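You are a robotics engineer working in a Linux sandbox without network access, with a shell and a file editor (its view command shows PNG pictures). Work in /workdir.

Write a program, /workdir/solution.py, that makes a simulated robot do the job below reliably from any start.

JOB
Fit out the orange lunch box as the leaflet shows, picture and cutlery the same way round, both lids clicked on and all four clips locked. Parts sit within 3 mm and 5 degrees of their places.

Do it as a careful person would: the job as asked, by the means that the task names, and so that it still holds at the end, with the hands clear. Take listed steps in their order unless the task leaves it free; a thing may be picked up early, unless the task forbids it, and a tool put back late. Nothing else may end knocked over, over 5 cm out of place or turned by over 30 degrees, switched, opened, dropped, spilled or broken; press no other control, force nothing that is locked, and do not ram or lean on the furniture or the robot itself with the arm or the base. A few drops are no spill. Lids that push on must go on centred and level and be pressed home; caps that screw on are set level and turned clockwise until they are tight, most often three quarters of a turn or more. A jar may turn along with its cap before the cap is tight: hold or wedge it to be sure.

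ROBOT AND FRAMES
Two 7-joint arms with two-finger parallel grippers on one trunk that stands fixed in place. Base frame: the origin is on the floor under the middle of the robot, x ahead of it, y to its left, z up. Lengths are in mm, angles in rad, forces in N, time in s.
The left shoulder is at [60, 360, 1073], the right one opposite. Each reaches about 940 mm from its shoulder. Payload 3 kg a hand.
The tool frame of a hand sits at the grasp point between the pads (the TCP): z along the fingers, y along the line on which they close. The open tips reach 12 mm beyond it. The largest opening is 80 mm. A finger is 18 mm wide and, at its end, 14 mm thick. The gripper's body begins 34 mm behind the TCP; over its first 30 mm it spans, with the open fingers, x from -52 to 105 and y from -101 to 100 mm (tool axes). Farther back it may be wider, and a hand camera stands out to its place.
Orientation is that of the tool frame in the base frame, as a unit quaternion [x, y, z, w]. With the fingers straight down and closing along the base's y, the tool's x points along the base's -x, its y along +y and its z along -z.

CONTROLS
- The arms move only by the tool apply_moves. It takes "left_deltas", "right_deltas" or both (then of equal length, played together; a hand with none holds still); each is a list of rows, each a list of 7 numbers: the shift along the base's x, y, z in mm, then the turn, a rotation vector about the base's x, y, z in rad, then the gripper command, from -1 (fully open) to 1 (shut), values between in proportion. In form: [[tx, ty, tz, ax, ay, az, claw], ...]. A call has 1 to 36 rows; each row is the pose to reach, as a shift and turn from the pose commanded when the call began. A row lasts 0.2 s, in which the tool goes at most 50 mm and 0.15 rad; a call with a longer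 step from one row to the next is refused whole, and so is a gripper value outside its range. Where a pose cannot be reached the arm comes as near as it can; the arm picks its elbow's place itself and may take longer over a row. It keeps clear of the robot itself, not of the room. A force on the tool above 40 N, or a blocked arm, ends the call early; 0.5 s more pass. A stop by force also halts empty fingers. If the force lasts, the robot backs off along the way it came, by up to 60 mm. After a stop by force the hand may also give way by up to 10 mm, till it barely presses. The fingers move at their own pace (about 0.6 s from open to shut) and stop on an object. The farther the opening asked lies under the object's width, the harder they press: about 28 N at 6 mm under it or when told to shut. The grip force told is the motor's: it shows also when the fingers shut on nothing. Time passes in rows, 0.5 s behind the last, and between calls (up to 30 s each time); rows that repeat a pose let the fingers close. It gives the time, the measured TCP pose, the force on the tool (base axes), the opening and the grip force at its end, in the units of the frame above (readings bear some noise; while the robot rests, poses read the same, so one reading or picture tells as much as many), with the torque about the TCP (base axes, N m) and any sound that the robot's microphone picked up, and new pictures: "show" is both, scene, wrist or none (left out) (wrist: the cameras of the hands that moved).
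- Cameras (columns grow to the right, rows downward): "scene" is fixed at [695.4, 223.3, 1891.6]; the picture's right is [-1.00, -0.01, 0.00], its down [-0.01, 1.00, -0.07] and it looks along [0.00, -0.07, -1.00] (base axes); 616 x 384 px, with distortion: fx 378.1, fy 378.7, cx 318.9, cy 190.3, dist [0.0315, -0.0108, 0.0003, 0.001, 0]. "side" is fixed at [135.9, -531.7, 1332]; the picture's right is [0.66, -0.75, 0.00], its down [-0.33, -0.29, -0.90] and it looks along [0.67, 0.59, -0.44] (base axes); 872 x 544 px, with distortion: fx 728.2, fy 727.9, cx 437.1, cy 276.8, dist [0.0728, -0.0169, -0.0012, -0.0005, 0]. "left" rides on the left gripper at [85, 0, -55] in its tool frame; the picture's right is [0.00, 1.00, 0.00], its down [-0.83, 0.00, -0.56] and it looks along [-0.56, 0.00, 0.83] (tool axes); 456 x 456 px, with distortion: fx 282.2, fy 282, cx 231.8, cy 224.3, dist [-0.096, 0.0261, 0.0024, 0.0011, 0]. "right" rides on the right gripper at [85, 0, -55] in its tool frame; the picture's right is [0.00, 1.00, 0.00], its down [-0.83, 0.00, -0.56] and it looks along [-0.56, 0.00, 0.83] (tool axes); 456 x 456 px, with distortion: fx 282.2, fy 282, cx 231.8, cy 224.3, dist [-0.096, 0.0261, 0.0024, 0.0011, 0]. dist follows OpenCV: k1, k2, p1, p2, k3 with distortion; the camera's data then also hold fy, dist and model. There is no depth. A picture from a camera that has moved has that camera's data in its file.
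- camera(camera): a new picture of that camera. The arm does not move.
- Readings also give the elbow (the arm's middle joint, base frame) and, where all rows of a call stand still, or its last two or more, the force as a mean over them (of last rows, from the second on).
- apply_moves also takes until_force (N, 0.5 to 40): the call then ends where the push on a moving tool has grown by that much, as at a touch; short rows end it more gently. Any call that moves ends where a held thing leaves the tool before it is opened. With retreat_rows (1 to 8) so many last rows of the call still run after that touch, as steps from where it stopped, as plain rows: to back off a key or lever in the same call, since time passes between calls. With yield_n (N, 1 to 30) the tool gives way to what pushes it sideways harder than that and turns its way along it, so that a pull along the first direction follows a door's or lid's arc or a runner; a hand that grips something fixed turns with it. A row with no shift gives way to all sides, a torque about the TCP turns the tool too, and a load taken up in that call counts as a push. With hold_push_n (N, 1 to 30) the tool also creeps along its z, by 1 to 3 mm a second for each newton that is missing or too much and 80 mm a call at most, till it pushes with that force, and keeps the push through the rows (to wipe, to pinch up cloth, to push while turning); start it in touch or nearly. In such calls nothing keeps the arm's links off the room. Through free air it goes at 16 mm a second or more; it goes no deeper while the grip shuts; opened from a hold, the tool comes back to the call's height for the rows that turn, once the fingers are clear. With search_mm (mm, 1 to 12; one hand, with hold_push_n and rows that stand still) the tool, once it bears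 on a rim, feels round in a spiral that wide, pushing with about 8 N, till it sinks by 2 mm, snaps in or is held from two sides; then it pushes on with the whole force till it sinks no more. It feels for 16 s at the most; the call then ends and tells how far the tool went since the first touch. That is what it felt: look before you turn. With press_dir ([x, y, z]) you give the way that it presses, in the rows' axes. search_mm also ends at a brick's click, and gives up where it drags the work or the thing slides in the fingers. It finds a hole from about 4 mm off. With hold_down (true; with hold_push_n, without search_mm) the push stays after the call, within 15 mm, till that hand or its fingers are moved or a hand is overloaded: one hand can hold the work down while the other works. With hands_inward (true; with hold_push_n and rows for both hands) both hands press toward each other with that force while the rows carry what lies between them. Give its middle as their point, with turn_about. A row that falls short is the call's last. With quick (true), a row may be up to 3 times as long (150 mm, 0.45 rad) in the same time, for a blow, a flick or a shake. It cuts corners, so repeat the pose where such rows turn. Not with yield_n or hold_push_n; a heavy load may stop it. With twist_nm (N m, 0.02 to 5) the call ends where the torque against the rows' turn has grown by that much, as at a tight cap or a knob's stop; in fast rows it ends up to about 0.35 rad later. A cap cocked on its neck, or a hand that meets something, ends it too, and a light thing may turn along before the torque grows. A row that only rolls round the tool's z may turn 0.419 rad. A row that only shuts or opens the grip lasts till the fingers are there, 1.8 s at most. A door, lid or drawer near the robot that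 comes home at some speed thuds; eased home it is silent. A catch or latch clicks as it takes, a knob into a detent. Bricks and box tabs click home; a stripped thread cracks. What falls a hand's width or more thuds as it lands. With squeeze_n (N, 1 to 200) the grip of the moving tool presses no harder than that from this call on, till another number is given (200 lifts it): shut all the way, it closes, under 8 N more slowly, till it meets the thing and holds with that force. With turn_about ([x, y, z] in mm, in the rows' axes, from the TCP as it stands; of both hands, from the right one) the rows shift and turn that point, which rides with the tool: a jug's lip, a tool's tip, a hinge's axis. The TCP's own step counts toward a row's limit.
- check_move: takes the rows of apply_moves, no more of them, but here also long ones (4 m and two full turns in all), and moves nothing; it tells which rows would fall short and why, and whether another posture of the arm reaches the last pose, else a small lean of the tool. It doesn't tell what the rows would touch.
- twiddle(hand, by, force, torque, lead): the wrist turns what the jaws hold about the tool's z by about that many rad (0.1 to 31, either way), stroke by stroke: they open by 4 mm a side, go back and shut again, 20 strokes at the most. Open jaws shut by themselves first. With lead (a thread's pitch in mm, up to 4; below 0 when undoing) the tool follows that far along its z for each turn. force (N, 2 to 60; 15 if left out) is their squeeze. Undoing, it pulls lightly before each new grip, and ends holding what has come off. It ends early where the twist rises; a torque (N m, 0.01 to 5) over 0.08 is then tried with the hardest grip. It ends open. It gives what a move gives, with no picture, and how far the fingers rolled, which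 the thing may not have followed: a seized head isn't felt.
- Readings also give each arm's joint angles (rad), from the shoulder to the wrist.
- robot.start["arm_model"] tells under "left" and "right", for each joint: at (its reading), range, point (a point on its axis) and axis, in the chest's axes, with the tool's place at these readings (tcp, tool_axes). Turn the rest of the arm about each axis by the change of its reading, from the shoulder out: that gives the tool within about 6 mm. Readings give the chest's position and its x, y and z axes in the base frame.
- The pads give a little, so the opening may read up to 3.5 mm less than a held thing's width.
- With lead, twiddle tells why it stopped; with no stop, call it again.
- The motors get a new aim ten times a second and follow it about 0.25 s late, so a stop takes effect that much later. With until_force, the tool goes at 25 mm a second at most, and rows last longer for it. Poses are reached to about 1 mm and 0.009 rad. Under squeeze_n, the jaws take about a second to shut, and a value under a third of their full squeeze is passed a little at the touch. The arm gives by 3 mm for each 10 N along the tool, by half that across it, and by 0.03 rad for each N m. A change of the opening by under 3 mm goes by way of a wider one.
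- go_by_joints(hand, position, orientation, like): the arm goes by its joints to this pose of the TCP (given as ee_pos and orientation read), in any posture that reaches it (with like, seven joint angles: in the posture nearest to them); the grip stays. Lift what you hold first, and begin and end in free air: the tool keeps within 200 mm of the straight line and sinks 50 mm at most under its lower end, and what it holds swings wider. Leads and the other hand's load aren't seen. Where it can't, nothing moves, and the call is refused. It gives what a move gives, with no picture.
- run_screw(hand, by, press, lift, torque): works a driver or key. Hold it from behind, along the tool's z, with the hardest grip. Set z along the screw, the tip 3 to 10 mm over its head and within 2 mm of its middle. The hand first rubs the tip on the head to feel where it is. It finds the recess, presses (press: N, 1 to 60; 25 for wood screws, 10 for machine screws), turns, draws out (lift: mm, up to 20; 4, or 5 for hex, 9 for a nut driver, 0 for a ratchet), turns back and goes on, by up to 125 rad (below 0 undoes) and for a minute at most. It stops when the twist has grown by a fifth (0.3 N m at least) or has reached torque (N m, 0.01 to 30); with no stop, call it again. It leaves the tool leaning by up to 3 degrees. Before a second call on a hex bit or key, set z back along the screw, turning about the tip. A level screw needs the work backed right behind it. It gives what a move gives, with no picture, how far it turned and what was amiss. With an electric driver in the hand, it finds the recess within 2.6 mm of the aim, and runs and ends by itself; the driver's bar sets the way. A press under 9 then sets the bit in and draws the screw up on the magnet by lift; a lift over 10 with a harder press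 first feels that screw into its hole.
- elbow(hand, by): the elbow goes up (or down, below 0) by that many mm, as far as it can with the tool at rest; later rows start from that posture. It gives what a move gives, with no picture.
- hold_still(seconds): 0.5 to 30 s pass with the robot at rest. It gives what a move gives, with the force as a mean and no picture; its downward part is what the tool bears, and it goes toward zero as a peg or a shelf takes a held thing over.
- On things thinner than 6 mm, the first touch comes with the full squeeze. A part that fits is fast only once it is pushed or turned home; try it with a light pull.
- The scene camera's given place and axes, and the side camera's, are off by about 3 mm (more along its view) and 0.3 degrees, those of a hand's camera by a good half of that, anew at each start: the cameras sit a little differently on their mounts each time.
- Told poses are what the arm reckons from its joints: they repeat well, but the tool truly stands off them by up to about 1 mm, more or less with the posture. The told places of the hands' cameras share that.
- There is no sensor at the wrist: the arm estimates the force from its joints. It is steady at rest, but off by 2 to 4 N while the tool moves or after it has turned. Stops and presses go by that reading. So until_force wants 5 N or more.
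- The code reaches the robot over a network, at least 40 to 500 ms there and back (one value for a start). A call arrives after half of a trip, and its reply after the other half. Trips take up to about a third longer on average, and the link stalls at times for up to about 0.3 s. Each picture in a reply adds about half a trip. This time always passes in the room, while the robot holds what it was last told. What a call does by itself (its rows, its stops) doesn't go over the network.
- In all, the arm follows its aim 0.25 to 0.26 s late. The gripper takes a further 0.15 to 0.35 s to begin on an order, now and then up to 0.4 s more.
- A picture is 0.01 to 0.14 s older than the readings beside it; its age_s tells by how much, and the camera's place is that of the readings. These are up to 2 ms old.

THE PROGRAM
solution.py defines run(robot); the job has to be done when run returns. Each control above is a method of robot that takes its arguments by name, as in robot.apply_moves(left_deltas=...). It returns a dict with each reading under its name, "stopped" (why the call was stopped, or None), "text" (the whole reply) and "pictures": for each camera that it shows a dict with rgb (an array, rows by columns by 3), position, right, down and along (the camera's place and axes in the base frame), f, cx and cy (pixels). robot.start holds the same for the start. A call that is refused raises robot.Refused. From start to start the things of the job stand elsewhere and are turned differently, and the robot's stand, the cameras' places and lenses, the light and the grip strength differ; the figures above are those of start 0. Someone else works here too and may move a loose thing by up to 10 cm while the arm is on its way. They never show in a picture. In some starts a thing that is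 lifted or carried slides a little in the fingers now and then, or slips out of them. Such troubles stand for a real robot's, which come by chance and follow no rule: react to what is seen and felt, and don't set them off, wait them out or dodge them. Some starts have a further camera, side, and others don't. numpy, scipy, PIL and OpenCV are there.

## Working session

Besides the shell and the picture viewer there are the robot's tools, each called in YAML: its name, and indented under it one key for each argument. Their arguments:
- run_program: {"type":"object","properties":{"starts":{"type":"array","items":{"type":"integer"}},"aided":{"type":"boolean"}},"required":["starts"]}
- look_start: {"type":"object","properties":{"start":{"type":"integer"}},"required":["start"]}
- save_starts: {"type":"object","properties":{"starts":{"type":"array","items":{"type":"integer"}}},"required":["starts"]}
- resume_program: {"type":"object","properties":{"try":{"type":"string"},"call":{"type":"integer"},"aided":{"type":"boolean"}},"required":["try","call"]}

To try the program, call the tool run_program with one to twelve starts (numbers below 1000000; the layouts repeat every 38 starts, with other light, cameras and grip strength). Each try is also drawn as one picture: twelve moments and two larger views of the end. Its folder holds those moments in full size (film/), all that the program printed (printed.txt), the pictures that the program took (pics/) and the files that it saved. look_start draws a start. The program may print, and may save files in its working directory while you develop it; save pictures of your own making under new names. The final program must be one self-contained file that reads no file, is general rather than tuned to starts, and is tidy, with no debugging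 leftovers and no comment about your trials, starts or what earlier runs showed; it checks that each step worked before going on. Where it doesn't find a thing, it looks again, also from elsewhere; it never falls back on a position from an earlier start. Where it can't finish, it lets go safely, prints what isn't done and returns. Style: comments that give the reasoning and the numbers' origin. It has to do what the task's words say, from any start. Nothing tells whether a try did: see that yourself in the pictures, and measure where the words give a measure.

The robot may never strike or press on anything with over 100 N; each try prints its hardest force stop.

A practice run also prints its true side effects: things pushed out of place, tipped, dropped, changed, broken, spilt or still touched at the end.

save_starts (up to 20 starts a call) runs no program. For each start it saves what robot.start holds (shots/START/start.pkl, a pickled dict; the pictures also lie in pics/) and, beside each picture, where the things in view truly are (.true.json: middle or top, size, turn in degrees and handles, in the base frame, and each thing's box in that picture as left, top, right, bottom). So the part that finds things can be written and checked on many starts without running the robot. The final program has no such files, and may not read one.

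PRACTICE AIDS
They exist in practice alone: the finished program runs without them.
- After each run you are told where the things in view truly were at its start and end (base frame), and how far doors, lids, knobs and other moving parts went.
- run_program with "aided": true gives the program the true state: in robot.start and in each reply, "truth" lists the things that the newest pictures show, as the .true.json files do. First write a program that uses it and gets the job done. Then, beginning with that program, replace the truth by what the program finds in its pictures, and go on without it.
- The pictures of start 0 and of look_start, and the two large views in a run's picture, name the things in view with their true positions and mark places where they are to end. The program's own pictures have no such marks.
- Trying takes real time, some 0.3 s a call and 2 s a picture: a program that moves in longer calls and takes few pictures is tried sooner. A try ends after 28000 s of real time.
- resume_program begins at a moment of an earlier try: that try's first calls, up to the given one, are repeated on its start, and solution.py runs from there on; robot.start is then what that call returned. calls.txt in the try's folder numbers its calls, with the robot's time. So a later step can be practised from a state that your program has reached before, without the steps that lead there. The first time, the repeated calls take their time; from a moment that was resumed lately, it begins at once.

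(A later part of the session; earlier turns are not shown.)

View /workdir/dev/m.png

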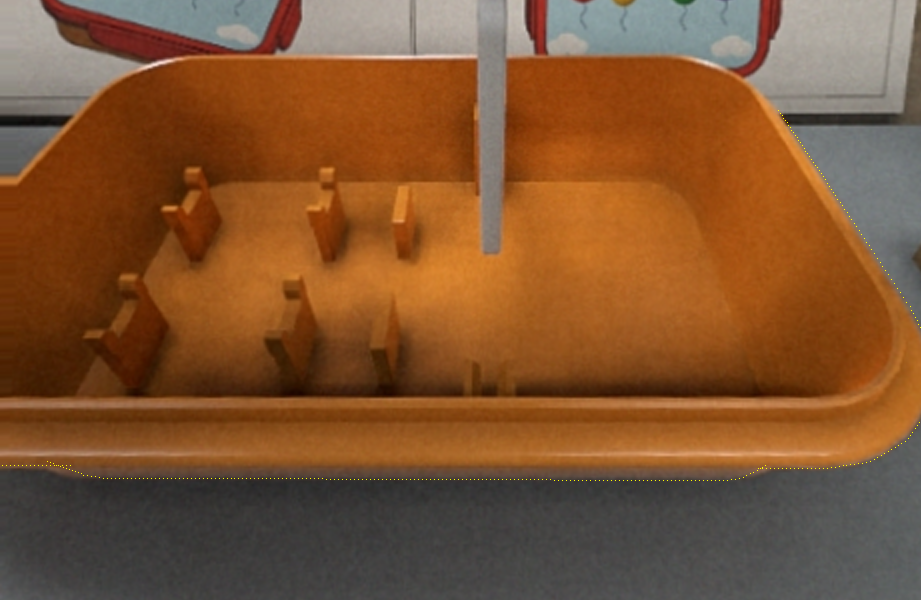

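```bash
cd /workdir/dev && ls && wc -l *.py && cat head.py p0_geo.py p1_parts.py
```

```text
bak
build.py
bundle.py
calls.py
cases.pkl
cases.py
collect.py
dbg.py
drops.py
e1.py
e2.py
e3.py
e4.py
e5.py
e6.py
e7.py
ed.py
ev
exp.py
exp0.py
geo.py
head.py
kin.py
ld.py
leaf.py
lg
lib0.py
m.png
m1.png
m2.png
mock.py
mock0.py
mont.py
old
p0_geo.py
p1_parts.py
p2_vis.py
p3_arm.py
p4_bench.py
p5_job.py
pa.txt
pad.py
pad2.py
panel1.png
panel2.png
panel3.png
panel4.png
panel5.png
panel6.png
pb.txt
pc.py
plans.py
plans_after.txt
plans_before.txt
rb
res.py
sh
t.py
tl
tr.py
tri.py
why.py
     6 build.py
    60 bundle.py
     7 calls.py
     8 cases.py
    35 collect.py
    39 dbg.py
    22 drops.py
    63 e1.py
    11 e2.py
     9 e3.py
    45 e4.py
    28 e5.py
    75 e6.py
    82 e7.py
     9 ed.py
     2 exp.py
    12 exp0.py
    40 geo.py
     2 head.py
    37 kin.py
    67 ld.py
    21 leaf.py
    52 lib0.py
    96 mock.py
    18 mock0.py
    16 mont.py
    92 p0_geo.py
   247 p1_parts.py
   217 p2_vis.py
   181 p3_arm.py
   197 p4_bench.py
   578 p5_job.py
    15 pad.py
    18 pad2.py
    16 pc.py
    15 plans.py
    33 res.py
     6 t.py
     7 tr.py
    23 tri.py
    13 why.py
  2520 total
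"""Fit out the orange lunch box as its leaflet shows."""

import itertools
import re
from collections import Counter
from dataclasses import dataclass, field, replace

import cv2
import numpy as np
from scipy.ndimage import gaussian_filter1d
from scipy.spatial.transform import Rotation


class Trouble(Exception):
    """A step did not go as planned; the caller looks again and retries."""


# ------------------------------------------------------------------ geometry
# Poses are 4 x 4 matrices. Lengths are in mm and angles in degrees.

def pose(x=0.0, y=0.0, z=0.0, yaw=0.0, pitch=0.0, roll=0.0):
    result = np.eye(4)
    result[:3, :3] = Rotation.from_euler("ZYX", [yaw, pitch, roll], degrees=True).as_matrix()
    result[:3, 3] = x, y, z
    return result


def from_vector(vector):
    """The pose for a shift and a rotation vector."""
    result = np.eye(4)
    result[:3, :3] = Rotation.from_rotvec(np.radians(vector[3:])).as_matrix()
    result[:3, 3] = vector[:3]
    return result


def to_vector(frame):
    return np.r_[frame[:3, 3], np.degrees(Rotation.from_matrix(frame[:3, :3]).as_rotvec())]


def relative(frame, other):
    """The pose of other as seen from frame."""
    return np.linalg.solve(frame, other)


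def apart(a, b):
    """Distance and angle between two poses."""
    vector = to_vector(relative(a, b))
    return np.linalg.norm(vector[:3]), np.linalg.norm(vector[3:])


def placed(frame, points):
    return np.asarray(points, float) @ frame[:3, :3].T + frame[:3, 3]


def raised(frame, by):
    return pose(z=by) @ frame


def lean(frame):
    """Angle of a frame's z axis from the upright."""
    return np.degrees(np.arccos(np.clip(frame[2, 2], -1, 1)))


def yaw_of(frame):
    return np.degrees(np.arctan2(frame[1, 0] - frame[0, 1], frame[0, 0] + frame[1, 1]))


def tilt_of(frame):
    """The level rotation vector that is left of an orientation without its yaw."""
    return to_vector(frame @ pose(yaw=-yaw_of(frame)))[3:5]


def rolled_about_x(frame):
    """How far a frame has rolled about its own x axis from the nearest to upright that it can be."""
    return np.degrees(np.arctan2(frame[2, 1], frame[2, 2]))


def rolled_about_y(frame):
    return rolled_about_x(frame @ pose(yaw=90))


def wrapped(angle, period=360):
    return (angle + period / 2) % period - period / 2


DOWN = pose(pitch=180)


def hand(x=0.0, y=0.0, z=0.0, yaw=0.0, pitch=0.0, roll=0.0):
    """A tool pose with the fingers down. At yaw 0 they close along y, with the
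    camera on the -x side; pitch then swings the tips away from the camera."""
    return pose(x, y, z, yaw, -pitch, roll) @ DOWN


# --------------------------------------------------------------------- parts
# Each part's frame has its origin in the middle of its underside and, once the
# part is in place, the box's axes: x across the box, y toward the cutlery end.
# Sizes are measured on the parts; places come from the leaflet's drawings.

def ring(half_x, half_y, radius, z):
    """Points round a level rectangle with rounded corners."""
    angles = np.radians([quarter + a for quarter in range(0, 360, 90) for a in np.linspace(0.1, 89.9, 7)])
    ways = np.c_[np.cos(angles), np.sin(angles)]
    return np.c_[np.sign(ways) * [half_x - radius, half_y - radius] + ways * radius, np.full(len(ways), z)]


def solid(*sections, y=0.0):
    """A convex body, as the points of its level sections."""
    return np.vstack([ring(*section) for section in sections]) + [0, y, 0]


def block(x, y, z, frame=np.eye(4)):
    """A cuboid with these spans, as the pose of its middle and its half sizes."""
    spans = np.array([x, y, z], float)
    return frame @ pose(*spans.mean(axis=1)), np.ptp(spans, axis=1) / 2


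def corners(cuboid):
    frame, half = cuboid
    return placed(frame, half * list(itertools.product((-1, 1), repeat=3)))


def both_ways(x, y, z):
    return [block(x, y, z), block(x, y, z, pose(yaw=180))]


@dataclass(eq=False, repr=False)
class Grip:
    tool: np.ndarray     # the tool's pose in the part's frame
    width: float         # what the opening reads when the part is held
    enter: float         # the opening on the way in
    leave: float         # the opening to let go
    hold: float = 0.0    # the opening asked for while holding
    butt: float = 0.0    # the fingers come down this far off and then slide up against the part
    cost: float = 0.0
    play: float = 2.0    # how far the opening may read off the width
    hang: np.ndarray = None   # the part's pose in the tool frame once it is lifted
    release: np.ndarray = field(default_factory=pose)   # its pose over a spot where it is set down

    def __post_init__(self):
        if self.hang is None:
            self.hang = np.linalg.inv(self.tool)

    def empty(self, width):
        """Whether the fingers have gone as far as they were told."""
        return abs(width - self.hold) < min(2, abs(self.width - self.hold) / 2)

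    def sound(self, width):
        return abs(width - self.width) < self.play and not self.empty(width)


@dataclass(eq=False, repr=False)
class Part:
    name: str
    colour: str
    solids: list                # what the cameras see of it
    blocks: list                # what the hands must avoid
    symmetric: bool = True      # whether half a turn makes no difference
    goal: np.ndarray = None     # its place in the box
    holder: tuple = None        # the work board's support for it, if it has one
    entry: float = 0.0          # from this height over its place it may touch something
    guided: float = 1.8         # from this height down it drops home by itself
    grips: tuple = ()           # grips that fit into the box
    spare_grips: tuple = ()     # grips that only serve to bring it nearer
    sharp: object = None        # (points, eye) -> which points of its outline to trust
    marks: tuple = ()           # spots whose colours tell it from look-alikes, or which way round it lies
    falls: tuple = ()           # attitudes far from level in which it may land
    rescue: object = None       # pose -> the spare grips for when it has fallen

    @property
    def sides(self):
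        return np.ptp(np.vstack(self.solids), axis=0)

    def turns(self, frame):
        return [frame, frame @ pose(yaw=180)] if self.symmetric else [frame]


TIPS = 12                     # the fingertips reach this far beyond the TCP
SLANTS = range(-50, 51, 10)   # a slanted hand reaches up to 90 mm farther than an upright one
DIVIDER_SLANTS = 0, 8, -8, 16, -16   # any more, and the gripper's body would meet the box's rim


def outside_grips(length, width, heights):
    """Grips across a small part. The higher ones keep the tips off a step beside it."""
    return tuple(
        Grip(pose(yaw=yaw) @ hand(x=shift, z=z + 0.02 * abs(pitch), pitch=pitch), size - 1,
             min(size + 14, 80), min(size + 8, 80),
             cost=abs(pitch) / 15 + abs(shift) / 10 + (size == length) + (z - heights[0]) / 2)
        for size, yaws, shifts in ((width, (0, 180), (0, 10, -10, 20, -20)), (length, (90, -90), (0, 9, -9)))
        for yaw in yaws for shift in shifts for pitch in SLANTS for z in heights)


def wall_grips(length, width, z):
    """Pinches on a tub's wall. If the hand leans outward too, the tub tips up as the fingers shut."""
    walls = [pose(yaw=yaw) @ pose(shift, size / 2, z)
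             for size, yaws, shifts in ((width, (0, 180), (0, 14, -14)), (length, (90, -90), [0]))
             for yaw in yaws for shift in shifts]
    tools = [(hand(yaw=yaw, pitch=pitch), abs(pitch) / 15) for yaw in (0, 180) for pitch in SLANTS]
    return tuple(
        Grip(wall @ pose(roll=-out) @ tool, 1.5, 22, 14, cost=3 + cost + out / 8,
             hang=np.linalg.inv(wall @ pose(roll=-4) @ tool))   # the wall itself leans by 4 degrees
        for wall in walls for tool, cost in tools for out in (4, 12, 20))


def fallen_divider_grips(frame):
    """The box narrows downward, so the divider can't lie flat in it, only lean. Where it lies flat, it is
    taken by its long edges and laid in. Where it leans, a pinch over its top edge rights it as it lifts."""
    roll = rolled_about_x(frame)
    _, top_y, top_z = placed(pose(roll=roll), (0, 0, 44))
    for x, yaw, pitch in itertools.product((0, 15, -15, 32, -32), (0, 180), DIVIDER_SLANTS):
        cost = abs(x) / 10 + abs(pitch) / 8
        if abs(roll) < 65:
            deep = 7   # any deeper, the fingers would meet the box's end wall
            run = deep * np.tan(np.radians(roll))
            tool = pose(roll=-roll) @ hand(x, top_y + run / 2, top_z - deep + TIPS, yaw, pitch)
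            yield Grip(tool, 2.2, abs(run) + 10, 14, cost=cost, play=8, release=DIVIDER.goal,
                       hang=np.linalg.inv(hand(x, 0, 44 - np.hypot(deep, run) + TIPS, yaw, pitch)))
        else:
            tool = pose(roll=-roll) @ hand(x, top_y / 2, min(top_z, 0) + TIPS - 1, yaw, pitch)
            laid = pose(0, -26, 36, 180 * (roll > 0), roll=roll) @ pose(z=-44)   # its top edge by the guides
            yield Grip(tool, abs(top_y), 54, 50, cost=cost, play=4, release=laid)


def fallen_handle_grips(frame):
    """Nearly upright pinches anywhere along a handle. They leave a rolled piece as it is or turn it
    on edge, so the hand leans back by up to 20 degrees as it lets go: then the piece settles face up."""
    roll = rolled_about_y(frame)
    held = roll if abs(roll) < 45 else np.copysign(90, roll)
    back = np.clip(held, -20, 20)
    release = pose(z=0.55 * abs(back), pitch=held - back)   # room for the lower finger, which reaches 30 mm out
    for y, yaw, pitch, tilt, over in itertools.product((16, 4, 28, -6, 38), (90, -90), SLANTS, (0, 6, -6), (8, 11)):
        tool = pose(y=y, pitch=tilt) @ hand(yaw=yaw, pitch=pitch) @ pose(z=-over)
        yield Grip(pose(z=2, pitch=-roll) @ tool, 7, 16, 30, play=4.5, release=release,
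                   cost=(abs(y - 10) + abs(pitch) + abs(tilt)) / 15 + over / 3,
                   hang=relative(tool, pose(pitch=held) @ pose(z=-2)))


BOX = Part(
    "orange box", "orange", symmetric=False, goal=pose(),
    sharp=lambda points, eye: points[:, 2] < 45,   # the flange; highlights blur the rim above it
    solids=[solid((62.4, 101.3, 29.5, 42.3), (62.4, 101.3, 29.5, 44.2), (56.3, 95.3, 23.4, 50)),
            solid((49, 88, 17, 0), (56, 95, 23, 42))],
    blocks=[block((-50, 50), (-89, 89), (0, 3)),
            *both_ways((53.8, 62.5), (-95, 95), (25, 50)), *both_ways((49, 54), (-89, 89), (0, 25)),
            *both_ways((-56, 56), (92.8, 101.5), (25, 50)), *both_ways((-50, 50), (88, 93), (0, 25))])
CRADLES = [block((x - 9, x + 9), (y - 2, y + 2), (3, 26)) for x in (-20, 20) for y in (8, 31.5, 72.5)]
BOX.blocks += CRADLES

# In the shade the divider's faces are as grey as the board; its top edge is always bright.
DIVIDER = Part(
    "divider", "white", goal=pose(0, -18, 3), holder=(-5, -160, 0), entry=40, guided=15,
    solids=[solid((48.7, 1.4, 0.1, 43.7))],
    sharp=lambda points, eye: points[:, 0] * np.sign(eye[0]) < 47.4,   # the near end runs on down the end face
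    blocks=[block((-51, 51), (-1.5, 1.5), (0, 44))],
    grips=tuple(Grip(hand(z=39, yaw=yaw, pitch=pitch), 2.2, 20, 14, cost=abs(pitch) / 8, release=pose(0, -50, 3))
                for yaw in (0, 180) for pitch in DIVIDER_SLANTS),
    falls=(pose(roll=55), pose(roll=90)), rescue=fallen_divider_grips)

# The box leaves no room for a finger beside the tub, so the fingers spread inside it.
TUB = Part(
    "tub", "green", goal=pose(0, -54, 3), entry=52, guided=6,
    solids=[solid((36.6, 25.6, 12.4, 31.7), (34.4, 23.4, 10.4, 0))],
    blocks=[block((-36.5, 36.5), (-19, 19), (0, 32)), block((-30, 30), (-25.5, 25.5), (0, 32))],
    grips=tuple(Grip(hand(z=31, yaw=yaw), width, width - 12, width - 10, hold=width + 8, cost=cost)
                for yaw, width, cost in ((0, 18.2, 0), (180, 18.2, 0), (90, 40.8, 1), (-90, 40.8, 1))),
    spare_grips=outside_grips(73, 51, [28]) + wall_grips(72, 50, 28))

# Held by its ends and by its top 4 mm only: the fingers thicken upward, and any
# deeper they would wedge inside the box's rim, which is 107.6 wide.
TUB_LID = Part(
    "tub lid", "yellow", goal=pose(0, -54, 32.6), entry=20,
    solids=[solid((37.8, 26.8, 13.8, 3.5), (37.8, 26.8, 13.8, 11.3))],
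    blocks=[block((-38, 38), (-20, 20), (3, 12)), block((-31, 31), (-27, 27), (3, 12))],
    grips=tuple(Grip(hand(z=20.5, yaw=yaw), 75, 80, 80, cost=4) for yaw in (90, -90)),
    spare_grips=outside_grips(76, 54, [15, 17, 19]), marks=(("yellow", (0, 0, 11.5)),))

# Between the two cradles, and shallow, so that the fingers' flare stays over the rim.
# The higher grip is for a piece that lies flat on the board.
HANDLE_GRIPS = tuple(Grip(hand(y=16, z=z, yaw=yaw), 8.8, 18, 12.5, cost=cost)
                     for z, cost in ((10, 0), (13, 2)) for yaw in (90, -90))
HANDLE = solid((5, 30, 1.5, 3), y=15)   # its top; the sides are in the shade until it is lifted
CUTLERY_BLOCKS = [block((-5, 5), (-15, 45), (0, 4)), block((-12, 12), (-45, -15), (0, 5))]
CUTLERY_FALLS = pose(pitch=60), pose(pitch=-60), pose(roll=50), pose(roll=-50)

FORK = Part(
    "fork", "blue", symmetric=False, goal=pose(-20, 36, 20), holder=(-80, -285, 12), entry=14, guided=3,
    sharp=lambda points, eye: points[:, 1] > -40,   # the tines fade out before they end
    solids=[HANDLE, np.array([[side * x, y, 2] for side in (1, -1) for x, y in ((5, -12), (10.5, -21.3), (9.6, -45))])],
    blocks=CUTLERY_BLOCKS, grips=HANDLE_GRIPS, falls=CUTLERY_FALLS, rescue=fallen_handle_grips)

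SPOON = Part(
    "spoon", "white", symmetric=False, goal=pose(20, 36, 20), holder=(-38, -285, 12), entry=14, guided=3,
    solids=[HANDLE, ring(1, 1, 1, 5) * [12.2, 16.3, 1] + [0, -29, 0]],
    blocks=CUTLERY_BLOCKS, grips=HANDLE_GRIPS, falls=(*CUTLERY_FALLS, pose(pitch=180)), rescue=fallen_handle_grips,
    marks=(("not blue", (0, 0, 3)), ("not orange", (0, -29, 5))))   # the fork and the box's rim are light too

# The lid is too wide for the jaws, so they take an end clip by its two ends. The
# fingers' sides butt against the lid's skirt, or the hinge would fold; it droops
# by 3 degrees. What the cameras follow is the picture inside the red frame.
LID = Part(
    "box lid", "not red", symmetric=False, goal=pose(0, 0, 46), holder=(-10, 250, 25), entry=18,
    solids=[solid((53.1, 92.1, 20, 8.4))],
    blocks=[block((-63, 63), (-102, 102), (0, 10)),
            *both_ways((63, 86), (-53, 53), (4, 17)), *both_ways((-27, 27), (102, 125), (4, 17))],
    grips=tuple(Grip(pose(yaw=yaw) @ hand(y=111, z=10.5, yaw=-90), 54.2, 62, 64, butt=3,
                     hang=relative(hand(y=111, z=10.5, yaw=-90, pitch=3), pose(yaw=yaw))) for yaw in (0, 180)),
    marks=(("green", (17, -26, 8.4)), ("red", (21.5, 61, 8.4))))

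# The clips' hinges on the lid, each with its x pointing outward, in the leaflet's order.
CLIPS = {name: pose(yaw=yaw) @ pose(out, 0, 7.5) for name, yaw, out in (
    ("near clip", 180, 64.5), ("far clip", 0, 64.5), ("right clip", -90, 103.5), ("left clip", 90, 103.5))}
OPEN_CLIP = [[(x, y, 1 + 0.36 * x) for x in (10, 14) for y in range(-20, 21, 5)]]   # it rises by 20 degrees
CLIP_LIP = 6   # a shut clip's lip stands this far outside its hinge

# In the box the parts' sides mirror its orange; only their tops stand out.
SEEN_IN_BOX = {TUB: replace(TUB, sharp=lambda points, eye: points[:, 2] > 28),
               TUB_LID: replace(TUB_LID, colour="light", solids=[solid((37.6, 26.6, 13.6, 11.5))])}
SEEN_IN_HAND = {part: replace(part, solids=[solid((5, 30, 1.5, 0), (5, 30, 1.5, 3.6), y=15), part.solids[1]])
                for part in (FORK, SPOON)} | {TUB: SEEN_IN_BOX[TUB]}
SEEN_FALLEN = SEEN_IN_HAND | {DIVIDER: replace(
    DIVIDER, sharp=None, solids=[solid((45, 1.4, 0.1, 0), (50.5, 1.4, 0.1, 41), (48.7, 1.4, 0.1, 43.7))])}

LIDS = TUB_LID, LID
CONTENTS = DIVIDER, TUB, TUB_LID, FORK, SPOON
PARTS = *CONTENTS, LID   # in the leaflet's order

# The workplace, from the box's spot on the work board.
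FURNITURE = [
    block((-127, 700), (-1500, 1500), (-200, -9)),              # bench
    block((-125, 85), (-380, 380), (-100, 0)),                  # work board
    block((-25, 15), (-168, -152), (0, 12)),                    # the divider's stand
    *(block((-90, -28), (y - 2, y + 2), (0, top))               # cutlery rests
      for y, top in ((-248.5, 18), (-289.5, 18), (-313, 12))),
    block((-55, 35), (170, 330), (0, 30)),                      # the lid's block
    block((-6, 200), (-202, 230), (0, 315), pose(98, 0, -9, pitch=30)),   # leaflet, with 6 mm to spare
    block((-86, 300), (-1300, -554), (-9, 1200)),               # shelf rack, with 6 mm to spare
    block((185, 700), (-1500, -345), (-9, 15)),                 # flat things behind the board
    block((235, 700), (-345, 1500), (-9, 15)),
    block((300, 700), (-1500, 1500), (-9, 300))]                # tall things along the wall
```

```bash
cd /workdir/dev && cat p2_vis.py
```

```text
# -------------------------------------------------------------------- vision

CAMERA_AT = np.array([85.0, 0.0, -55.0])   # a hand camera's nominal place in the tool frame

# Per colour: the hue, how far it may stray, and the least saturation. The bench
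# and the wooden rests share the box's hue, but stay under its saturation.
COLOURS = {"red": (3, 14, 0.35), "orange": (29, 16, 0.55), "yellow": (54, 14, 0.45),
           "green": (115, 40, 0.25), "blue": (214, 20, 0.3)}


def ramp(value, low, high):
    return np.clip((value - low) / (high - low), 0, 1)


def sample(image, pixels):
    """The image's values at an array of pixels, rows by columns by 2."""
    return cv2.remap(image, pixels.astype(np.float32), None, cv2.INTER_LINEAR, borderMode=cv2.BORDER_REPLICATE)


def finger_solids(width):
    """The fingers in the tool frame: pads 18 wide and 14 thick, on arms that flare outward."""
    def section(z, half_x, inner, outer):
        return [[x, width / 2 + y, z] for x in (-half_x, half_x) for y in (inner, outer)]
    pad = section(12, 9, 0, 14) + section(-4.5, 9, 0, 17)
    root = section(-4.5, 9, 8, 17) + section(-24, 10, 12, 26) + section(-34, 10, 10, 27)
    return [np.array(piece) * [1, side, 1] for piece in (pad, root) for side in (1, -1)]


PALM = corners(block((-17, 17), (-100, 100), (-36, -34)))   # the face of the gripper's body


class View:
    """A picture freed of lens distortion, with its camera's pose."""

    def __init__(self, picture, eye=None):
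        height, width = picture["rgb"].shape[:2]
        lens = np.array([[picture["f"], 0, picture["cx"]],
                         [0, picture.get("fy", picture["f"]), picture["cy"]], [0, 0, 1]])
        border = 20   # room for what the lens has drawn inward
        self.focal, self.centre = lens.diagonal()[:2], lens[:2, 2] + border
        source, _ = cv2.initUndistortRectifyMap(
            lens, np.array(picture.get("dist", [0] * 5), float), None,
            lens + [[0, 0, border], [0, 0, border], [0, 0, 0]],
            (width + 2 * border, height + 2 * border), cv2.CV_32FC2)
        self.rgb = sample(np.asarray(picture["rgb"], np.float32) / 255, source)
        self.hidden = ((source < 2) | (source > [width - 3, height - 3])).any(axis=2).astype(np.uint8)
        self.eye = np.array(picture["position"] if eye is None else eye, float)
        self.axes = np.array([picture["right"], picture["down"], picture["along"]], float)
        self.scores = {}

    def project(self, points):
        local = (points - self.eye) @ self.axes.T
        return local[..., :2] / np.maximum(local[..., 2:], 5) * self.focal + self.centre

    def on_level(self, pixel, z):
        """The point at height z that a pixel shows."""
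        ray = np.r_[(pixel - self.centre) / self.focal, 1] @ self.axes
        return self.eye + ray * (z - self.eye[2]) / min(ray[2], -0.05)

    def scale(self, point):
        """Pixels per mm at a point."""
        return self.focal[0] / max((point - self.eye) @ self.axes[2], 30)

    def cover(self, solids, frame, grow=0):
        """The mask of the pixels that these bodies would fill."""
        mask = np.zeros_like(self.hidden)
        for points in solids:
            hull = cv2.convexHull(np.int32(np.round(self.project(placed(frame, points)))))
            cv2.fillConvexPoly(mask, hull, 1)
            if grow:
                cv2.polylines(mask, [hull], True, 1, 2 * grow)
        return mask

    def score(self, colour):
        """An image that falls by about 1 from a part of this colour to what lies behind it."""
        if colour not in self.scores:
            smooth = cv2.GaussianBlur(self.rgb, (0, 0), 0.7)
            if colour in ("white", "light"):   # only a ratio holds in any light: half as bright again
                score = np.log((smooth.min(axis=2) if colour == "white" else smooth[..., 1]) + 0.05) / np.log(1.5)
            elif colour.startswith("not "):
                score = 1 - self.score(colour[4:])
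            else:
                hue, saturation, value = cv2.split(cv2.cvtColor(smooth, cv2.COLOR_RGB2HSV))
                middle, stray, least = COLOURS[colour]
                score = (ramp(np.abs(wrapped(hue - middle)), stray + 4, stray - 4)
                         * ramp(saturation, least - 0.1, least + 0.1) * ramp(value, 0.05, 0.12))
            self.scores[colour] = score.astype(np.float32)
        return self.scores[colour]

    def along(self, starts, ends):
        """Points about 2 px apart along these lines, with the lines' normals in the picture."""
        way = self.project(ends) - self.project(starts)
        length = np.linalg.norm(way, axis=1) + 1e-9
        run = np.r_[0, np.cumsum(np.minimum(length, 600))]
        share, line = np.modf(np.interp(np.arange(1, run[-1], 2), run, np.arange(len(run))))
        line = line.astype(int)
        normals = way[:, ::-1] * [1, -1] / length[:, None]
        return starts[line] + share[:, None] * (ends - starts)[line], normals[line]

    def outline(self, part, frame):
        """Points on a part's silhouette, with its outward normals."""
        hulls = []
        for points in part.solids:
            points = placed(frame, points)
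            hulls.append(points[cv2.convexHull(np.float32(self.project(points)), returnPoints=False)[:, 0]])
        points, normals = self.along(np.vstack(hulls), np.vstack([np.roll(h, -1, axis=0) for h in hulls]))
        keep = sample(self.cover(part.solids, frame), (self.project(points) + 2.5 * normals)[None])[0] == 0
        if part.sharp:
            keep &= part.sharp(*(placed(np.linalg.inv(frame), p) for p in (points, self.eye)))
        return points[keep], normals[keep]

    def edges(self, colour, pixels, normals, reach, hidden):
        """How far along each normal the colour ends, whether it does, and whether that can be seen."""
        steps = np.arange(-reach - 2.5, reach + 2.6, 0.5)
        probes = pixels[:, None] + steps[:, None] * normals[:, None]
        score = sample(self.score(colour), probes)
        blocked = cv2.dilate(sample(hidden, probes), np.ones((1, 11)))[:, 5:-5] > 0
        # The score says which edge is the part's; the raw colours say more exactly where it lies.
        fall = np.clip(np.maximum(score[:, :-10], score[:, 2:-8]) - score[:, 10:], 0, 1) * ~blocked
        slope = np.linalg.norm(gaussian_filter1d(sample(self.rgb, probes), 1.6, axis=1, order=1), axis=2)
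        peak = (slope[:, 5:-5] >= slope[:, 4:-6]) & (slope[:, 5:-5] > slope[:, 6:-4])
        merit = peak * fall * np.sqrt(slope[:, 5:-5]) * (1 - 0.4 * (steps[5:-5] / reach) ** 2)
        rows, best = np.arange(len(pixels)), merit.argmax(axis=1)
        before, at, after = (slope[rows, best + k] for k in (4, 5, 6))
        fine = np.clip((after - before) / np.maximum(2 * at - before - after, 1e-9), -1, 1) / 4
        seen = ~blocked[:, blocked.shape[1] // 2]
        found = seen & (fall * peak > 0.25)[rows, best] & (at > 0.008)   # twice the grain's slope
        return steps[best + 5] + fine, found, seen

    def misfit(self, colour, outline, frames, reach, hidden):
        """The edges round a model at the first of these poses, and how far the others move its outline."""
        points, normals = outline(frames[0])
        local = placed(np.linalg.inv(frames[0]), points)
        pixels, *moved = [self.project(placed(frame, local)) for frame in frames]
        return *self.edges(colour, pixels, normals, reach, hidden), ((moved - pixels) * normals).sum(axis=2).T

    def sight(self, part, hidden=0):
        return self, lambda frame: self.outline(part, frame), self.hidden | hidden

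    def shows_marks(self, part, frame):
        return all(sample(self.score(colour), self.project(placed(frame, [[point]])))[0, 0] > 0.3
                   for colour, point in part.marks)

    def blobs(self, colour):
        """Outlines of the patches of a colour; for white, at several levels of brightness."""
        score = self.score(colour)
        levels = np.arange(np.percentile(score, 25), score.max(), 0.4) if colour == "white" else [0.5]
        for level in levels:
            mask = np.uint8((score > level) & (self.hidden == 0))
            for contour in cv2.findContours(mask, cv2.RETR_LIST, cv2.CHAIN_APPROX_SIMPLE)[0]:
                if cv2.contourArea(contour, oriented=True) < -40:   # holes run the other way round
                    yield contour

    def guesses(self, part, contour, level, attitude):
        """Poses that lay the part's silhouette over a patch, each with the share of overlap."""
        def middle(mask):
            moments = cv2.moments(mask, True)
            return np.array([moments["m10"], moments["m01"]]) / max(moments["m00"], 1)

        patch = cv2.drawContours(np.zeros_like(self.hidden), [contour], 0, 1, -1)
        points = placed(attitude, np.vstack(part.solids))
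        height = level + attitude[2, 3] + np.ptp(points[:, 2]) / 2
        spot = self.on_level(middle(patch), height)
        for yaw in range(0, 180 if part.symmetric and lean(attitude) < 1 else 360, 10):
            frame = pose(*spot, yaw) @ pose(*-points.mean(axis=0)) @ attitude
            frame = pose(*spot - self.on_level(middle(self.cover(part.solids, frame)), height)) @ frame
            mask = self.cover(part.solids, frame) & ~self.hidden
            if self.shows_marks(part, frame):
                yield cv2.countNonZero(mask & patch) / cv2.countNonZero(mask | patch), frame

    def contrast(self, part, frame):
        """How much more of the part's colour there is inside its silhouette than just outside."""
        inside, around = (self.cover(part.solids, frame, grow) & ~self.hidden for grow in (0, 5))
        score = self.score(part.colour)
        return cv2.mean(score, inside)[0] - cv2.mean(score, around - inside)[0] if inside.any() else 0.0

    def roughness(self, blocks, frame):
        """How much edge there is where these blocks would be seen."""
        grey = cv2.GaussianBlur(self.rgb.mean(axis=2), (0, 0), 1)
        return np.hypot(*np.gradient(grey))[self.cover(map(corners, blocks), frame, 2) > 0].mean()

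    def camera_error(self, tool, width):
        """How far a hand camera sits off its nominal place, from where it sees the
        borders between the dark pads and the light fingers; None if they don't show."""
        y, top = width / 2 + 9.3, -4.1
        starts = [[9, y, top + 13], [7, y, top], [9, -y, top + 1.5], [-7, -y, top]]
        ends = [[9, y, top + 1.5], [-7, y, top], [9, -y, top + 13], [7, -y, top]]
        sight = self, lambda frame: self.along(placed(frame, starts), placed(frame, ends)), self.hidden
        fingers, match, _ = align("not white", [sight], tool, (3, 3, 3, 0.01, 0.01, 0.01))
        return -relative(tool, fingers)[:3, 3] if match > 0.85 else None


def align(colour, sights, guess, doubt):
    """Move a model until its edges lie on the pictures' (Gauss-Newton, robust weights).

    sights: for each picture its view, the model's outline at a pose, and the mask of what is hidden.
    doubt: how far the guess may be off along and about the model's x, y and z.
    Gives the pose, the share of the visible edges that match, and the share that is visible."""
    change, doubt = np.zeros(6), np.array(doubt, float)
    first = np.clip(2 * np.r_[doubt[:2], doubt[2] / 2].max() * sights[0][0].scale(guess[:3, 3]), 4, 24)
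    for reach in np.r_[np.geomspace(first, 3, 8).round(), 3]:
        frames = [guess @ from_vector(change + nudge) for nudge in np.eye(7, 6, -1) * 0.01]
        offset, found, seen, moves = map(np.concatenate, zip(*[
            view.misfit(colour, outline, frames, reach, hidden) for view, outline, hidden in sights]))
        if found.sum() < 12:
            return guess, 0.0, seen.mean()
        rates, step = moves / 0.01, np.zeros(6)
        for width in (reach, reach / 2, reach / 4):
            # Neighbouring edge points err alike: a picture's all together count as 12 readings of 0.35 px.
            weight = found / (1 + ((offset - rates @ step) / width) ** 2) ** 2 * 100 * len(sights) / found.sum()
            step = np.linalg.solve(rates.T * weight @ rates + np.diag(doubt ** -2),
                                   rates.T * weight @ offset - change / doubt ** 2)
        change += step
    matched = found * np.exp(-((offset - rates @ step) / 2) ** 2)
    return guess @ from_vector(change), matched.sum() / seen.sum(), seen.mean()
```

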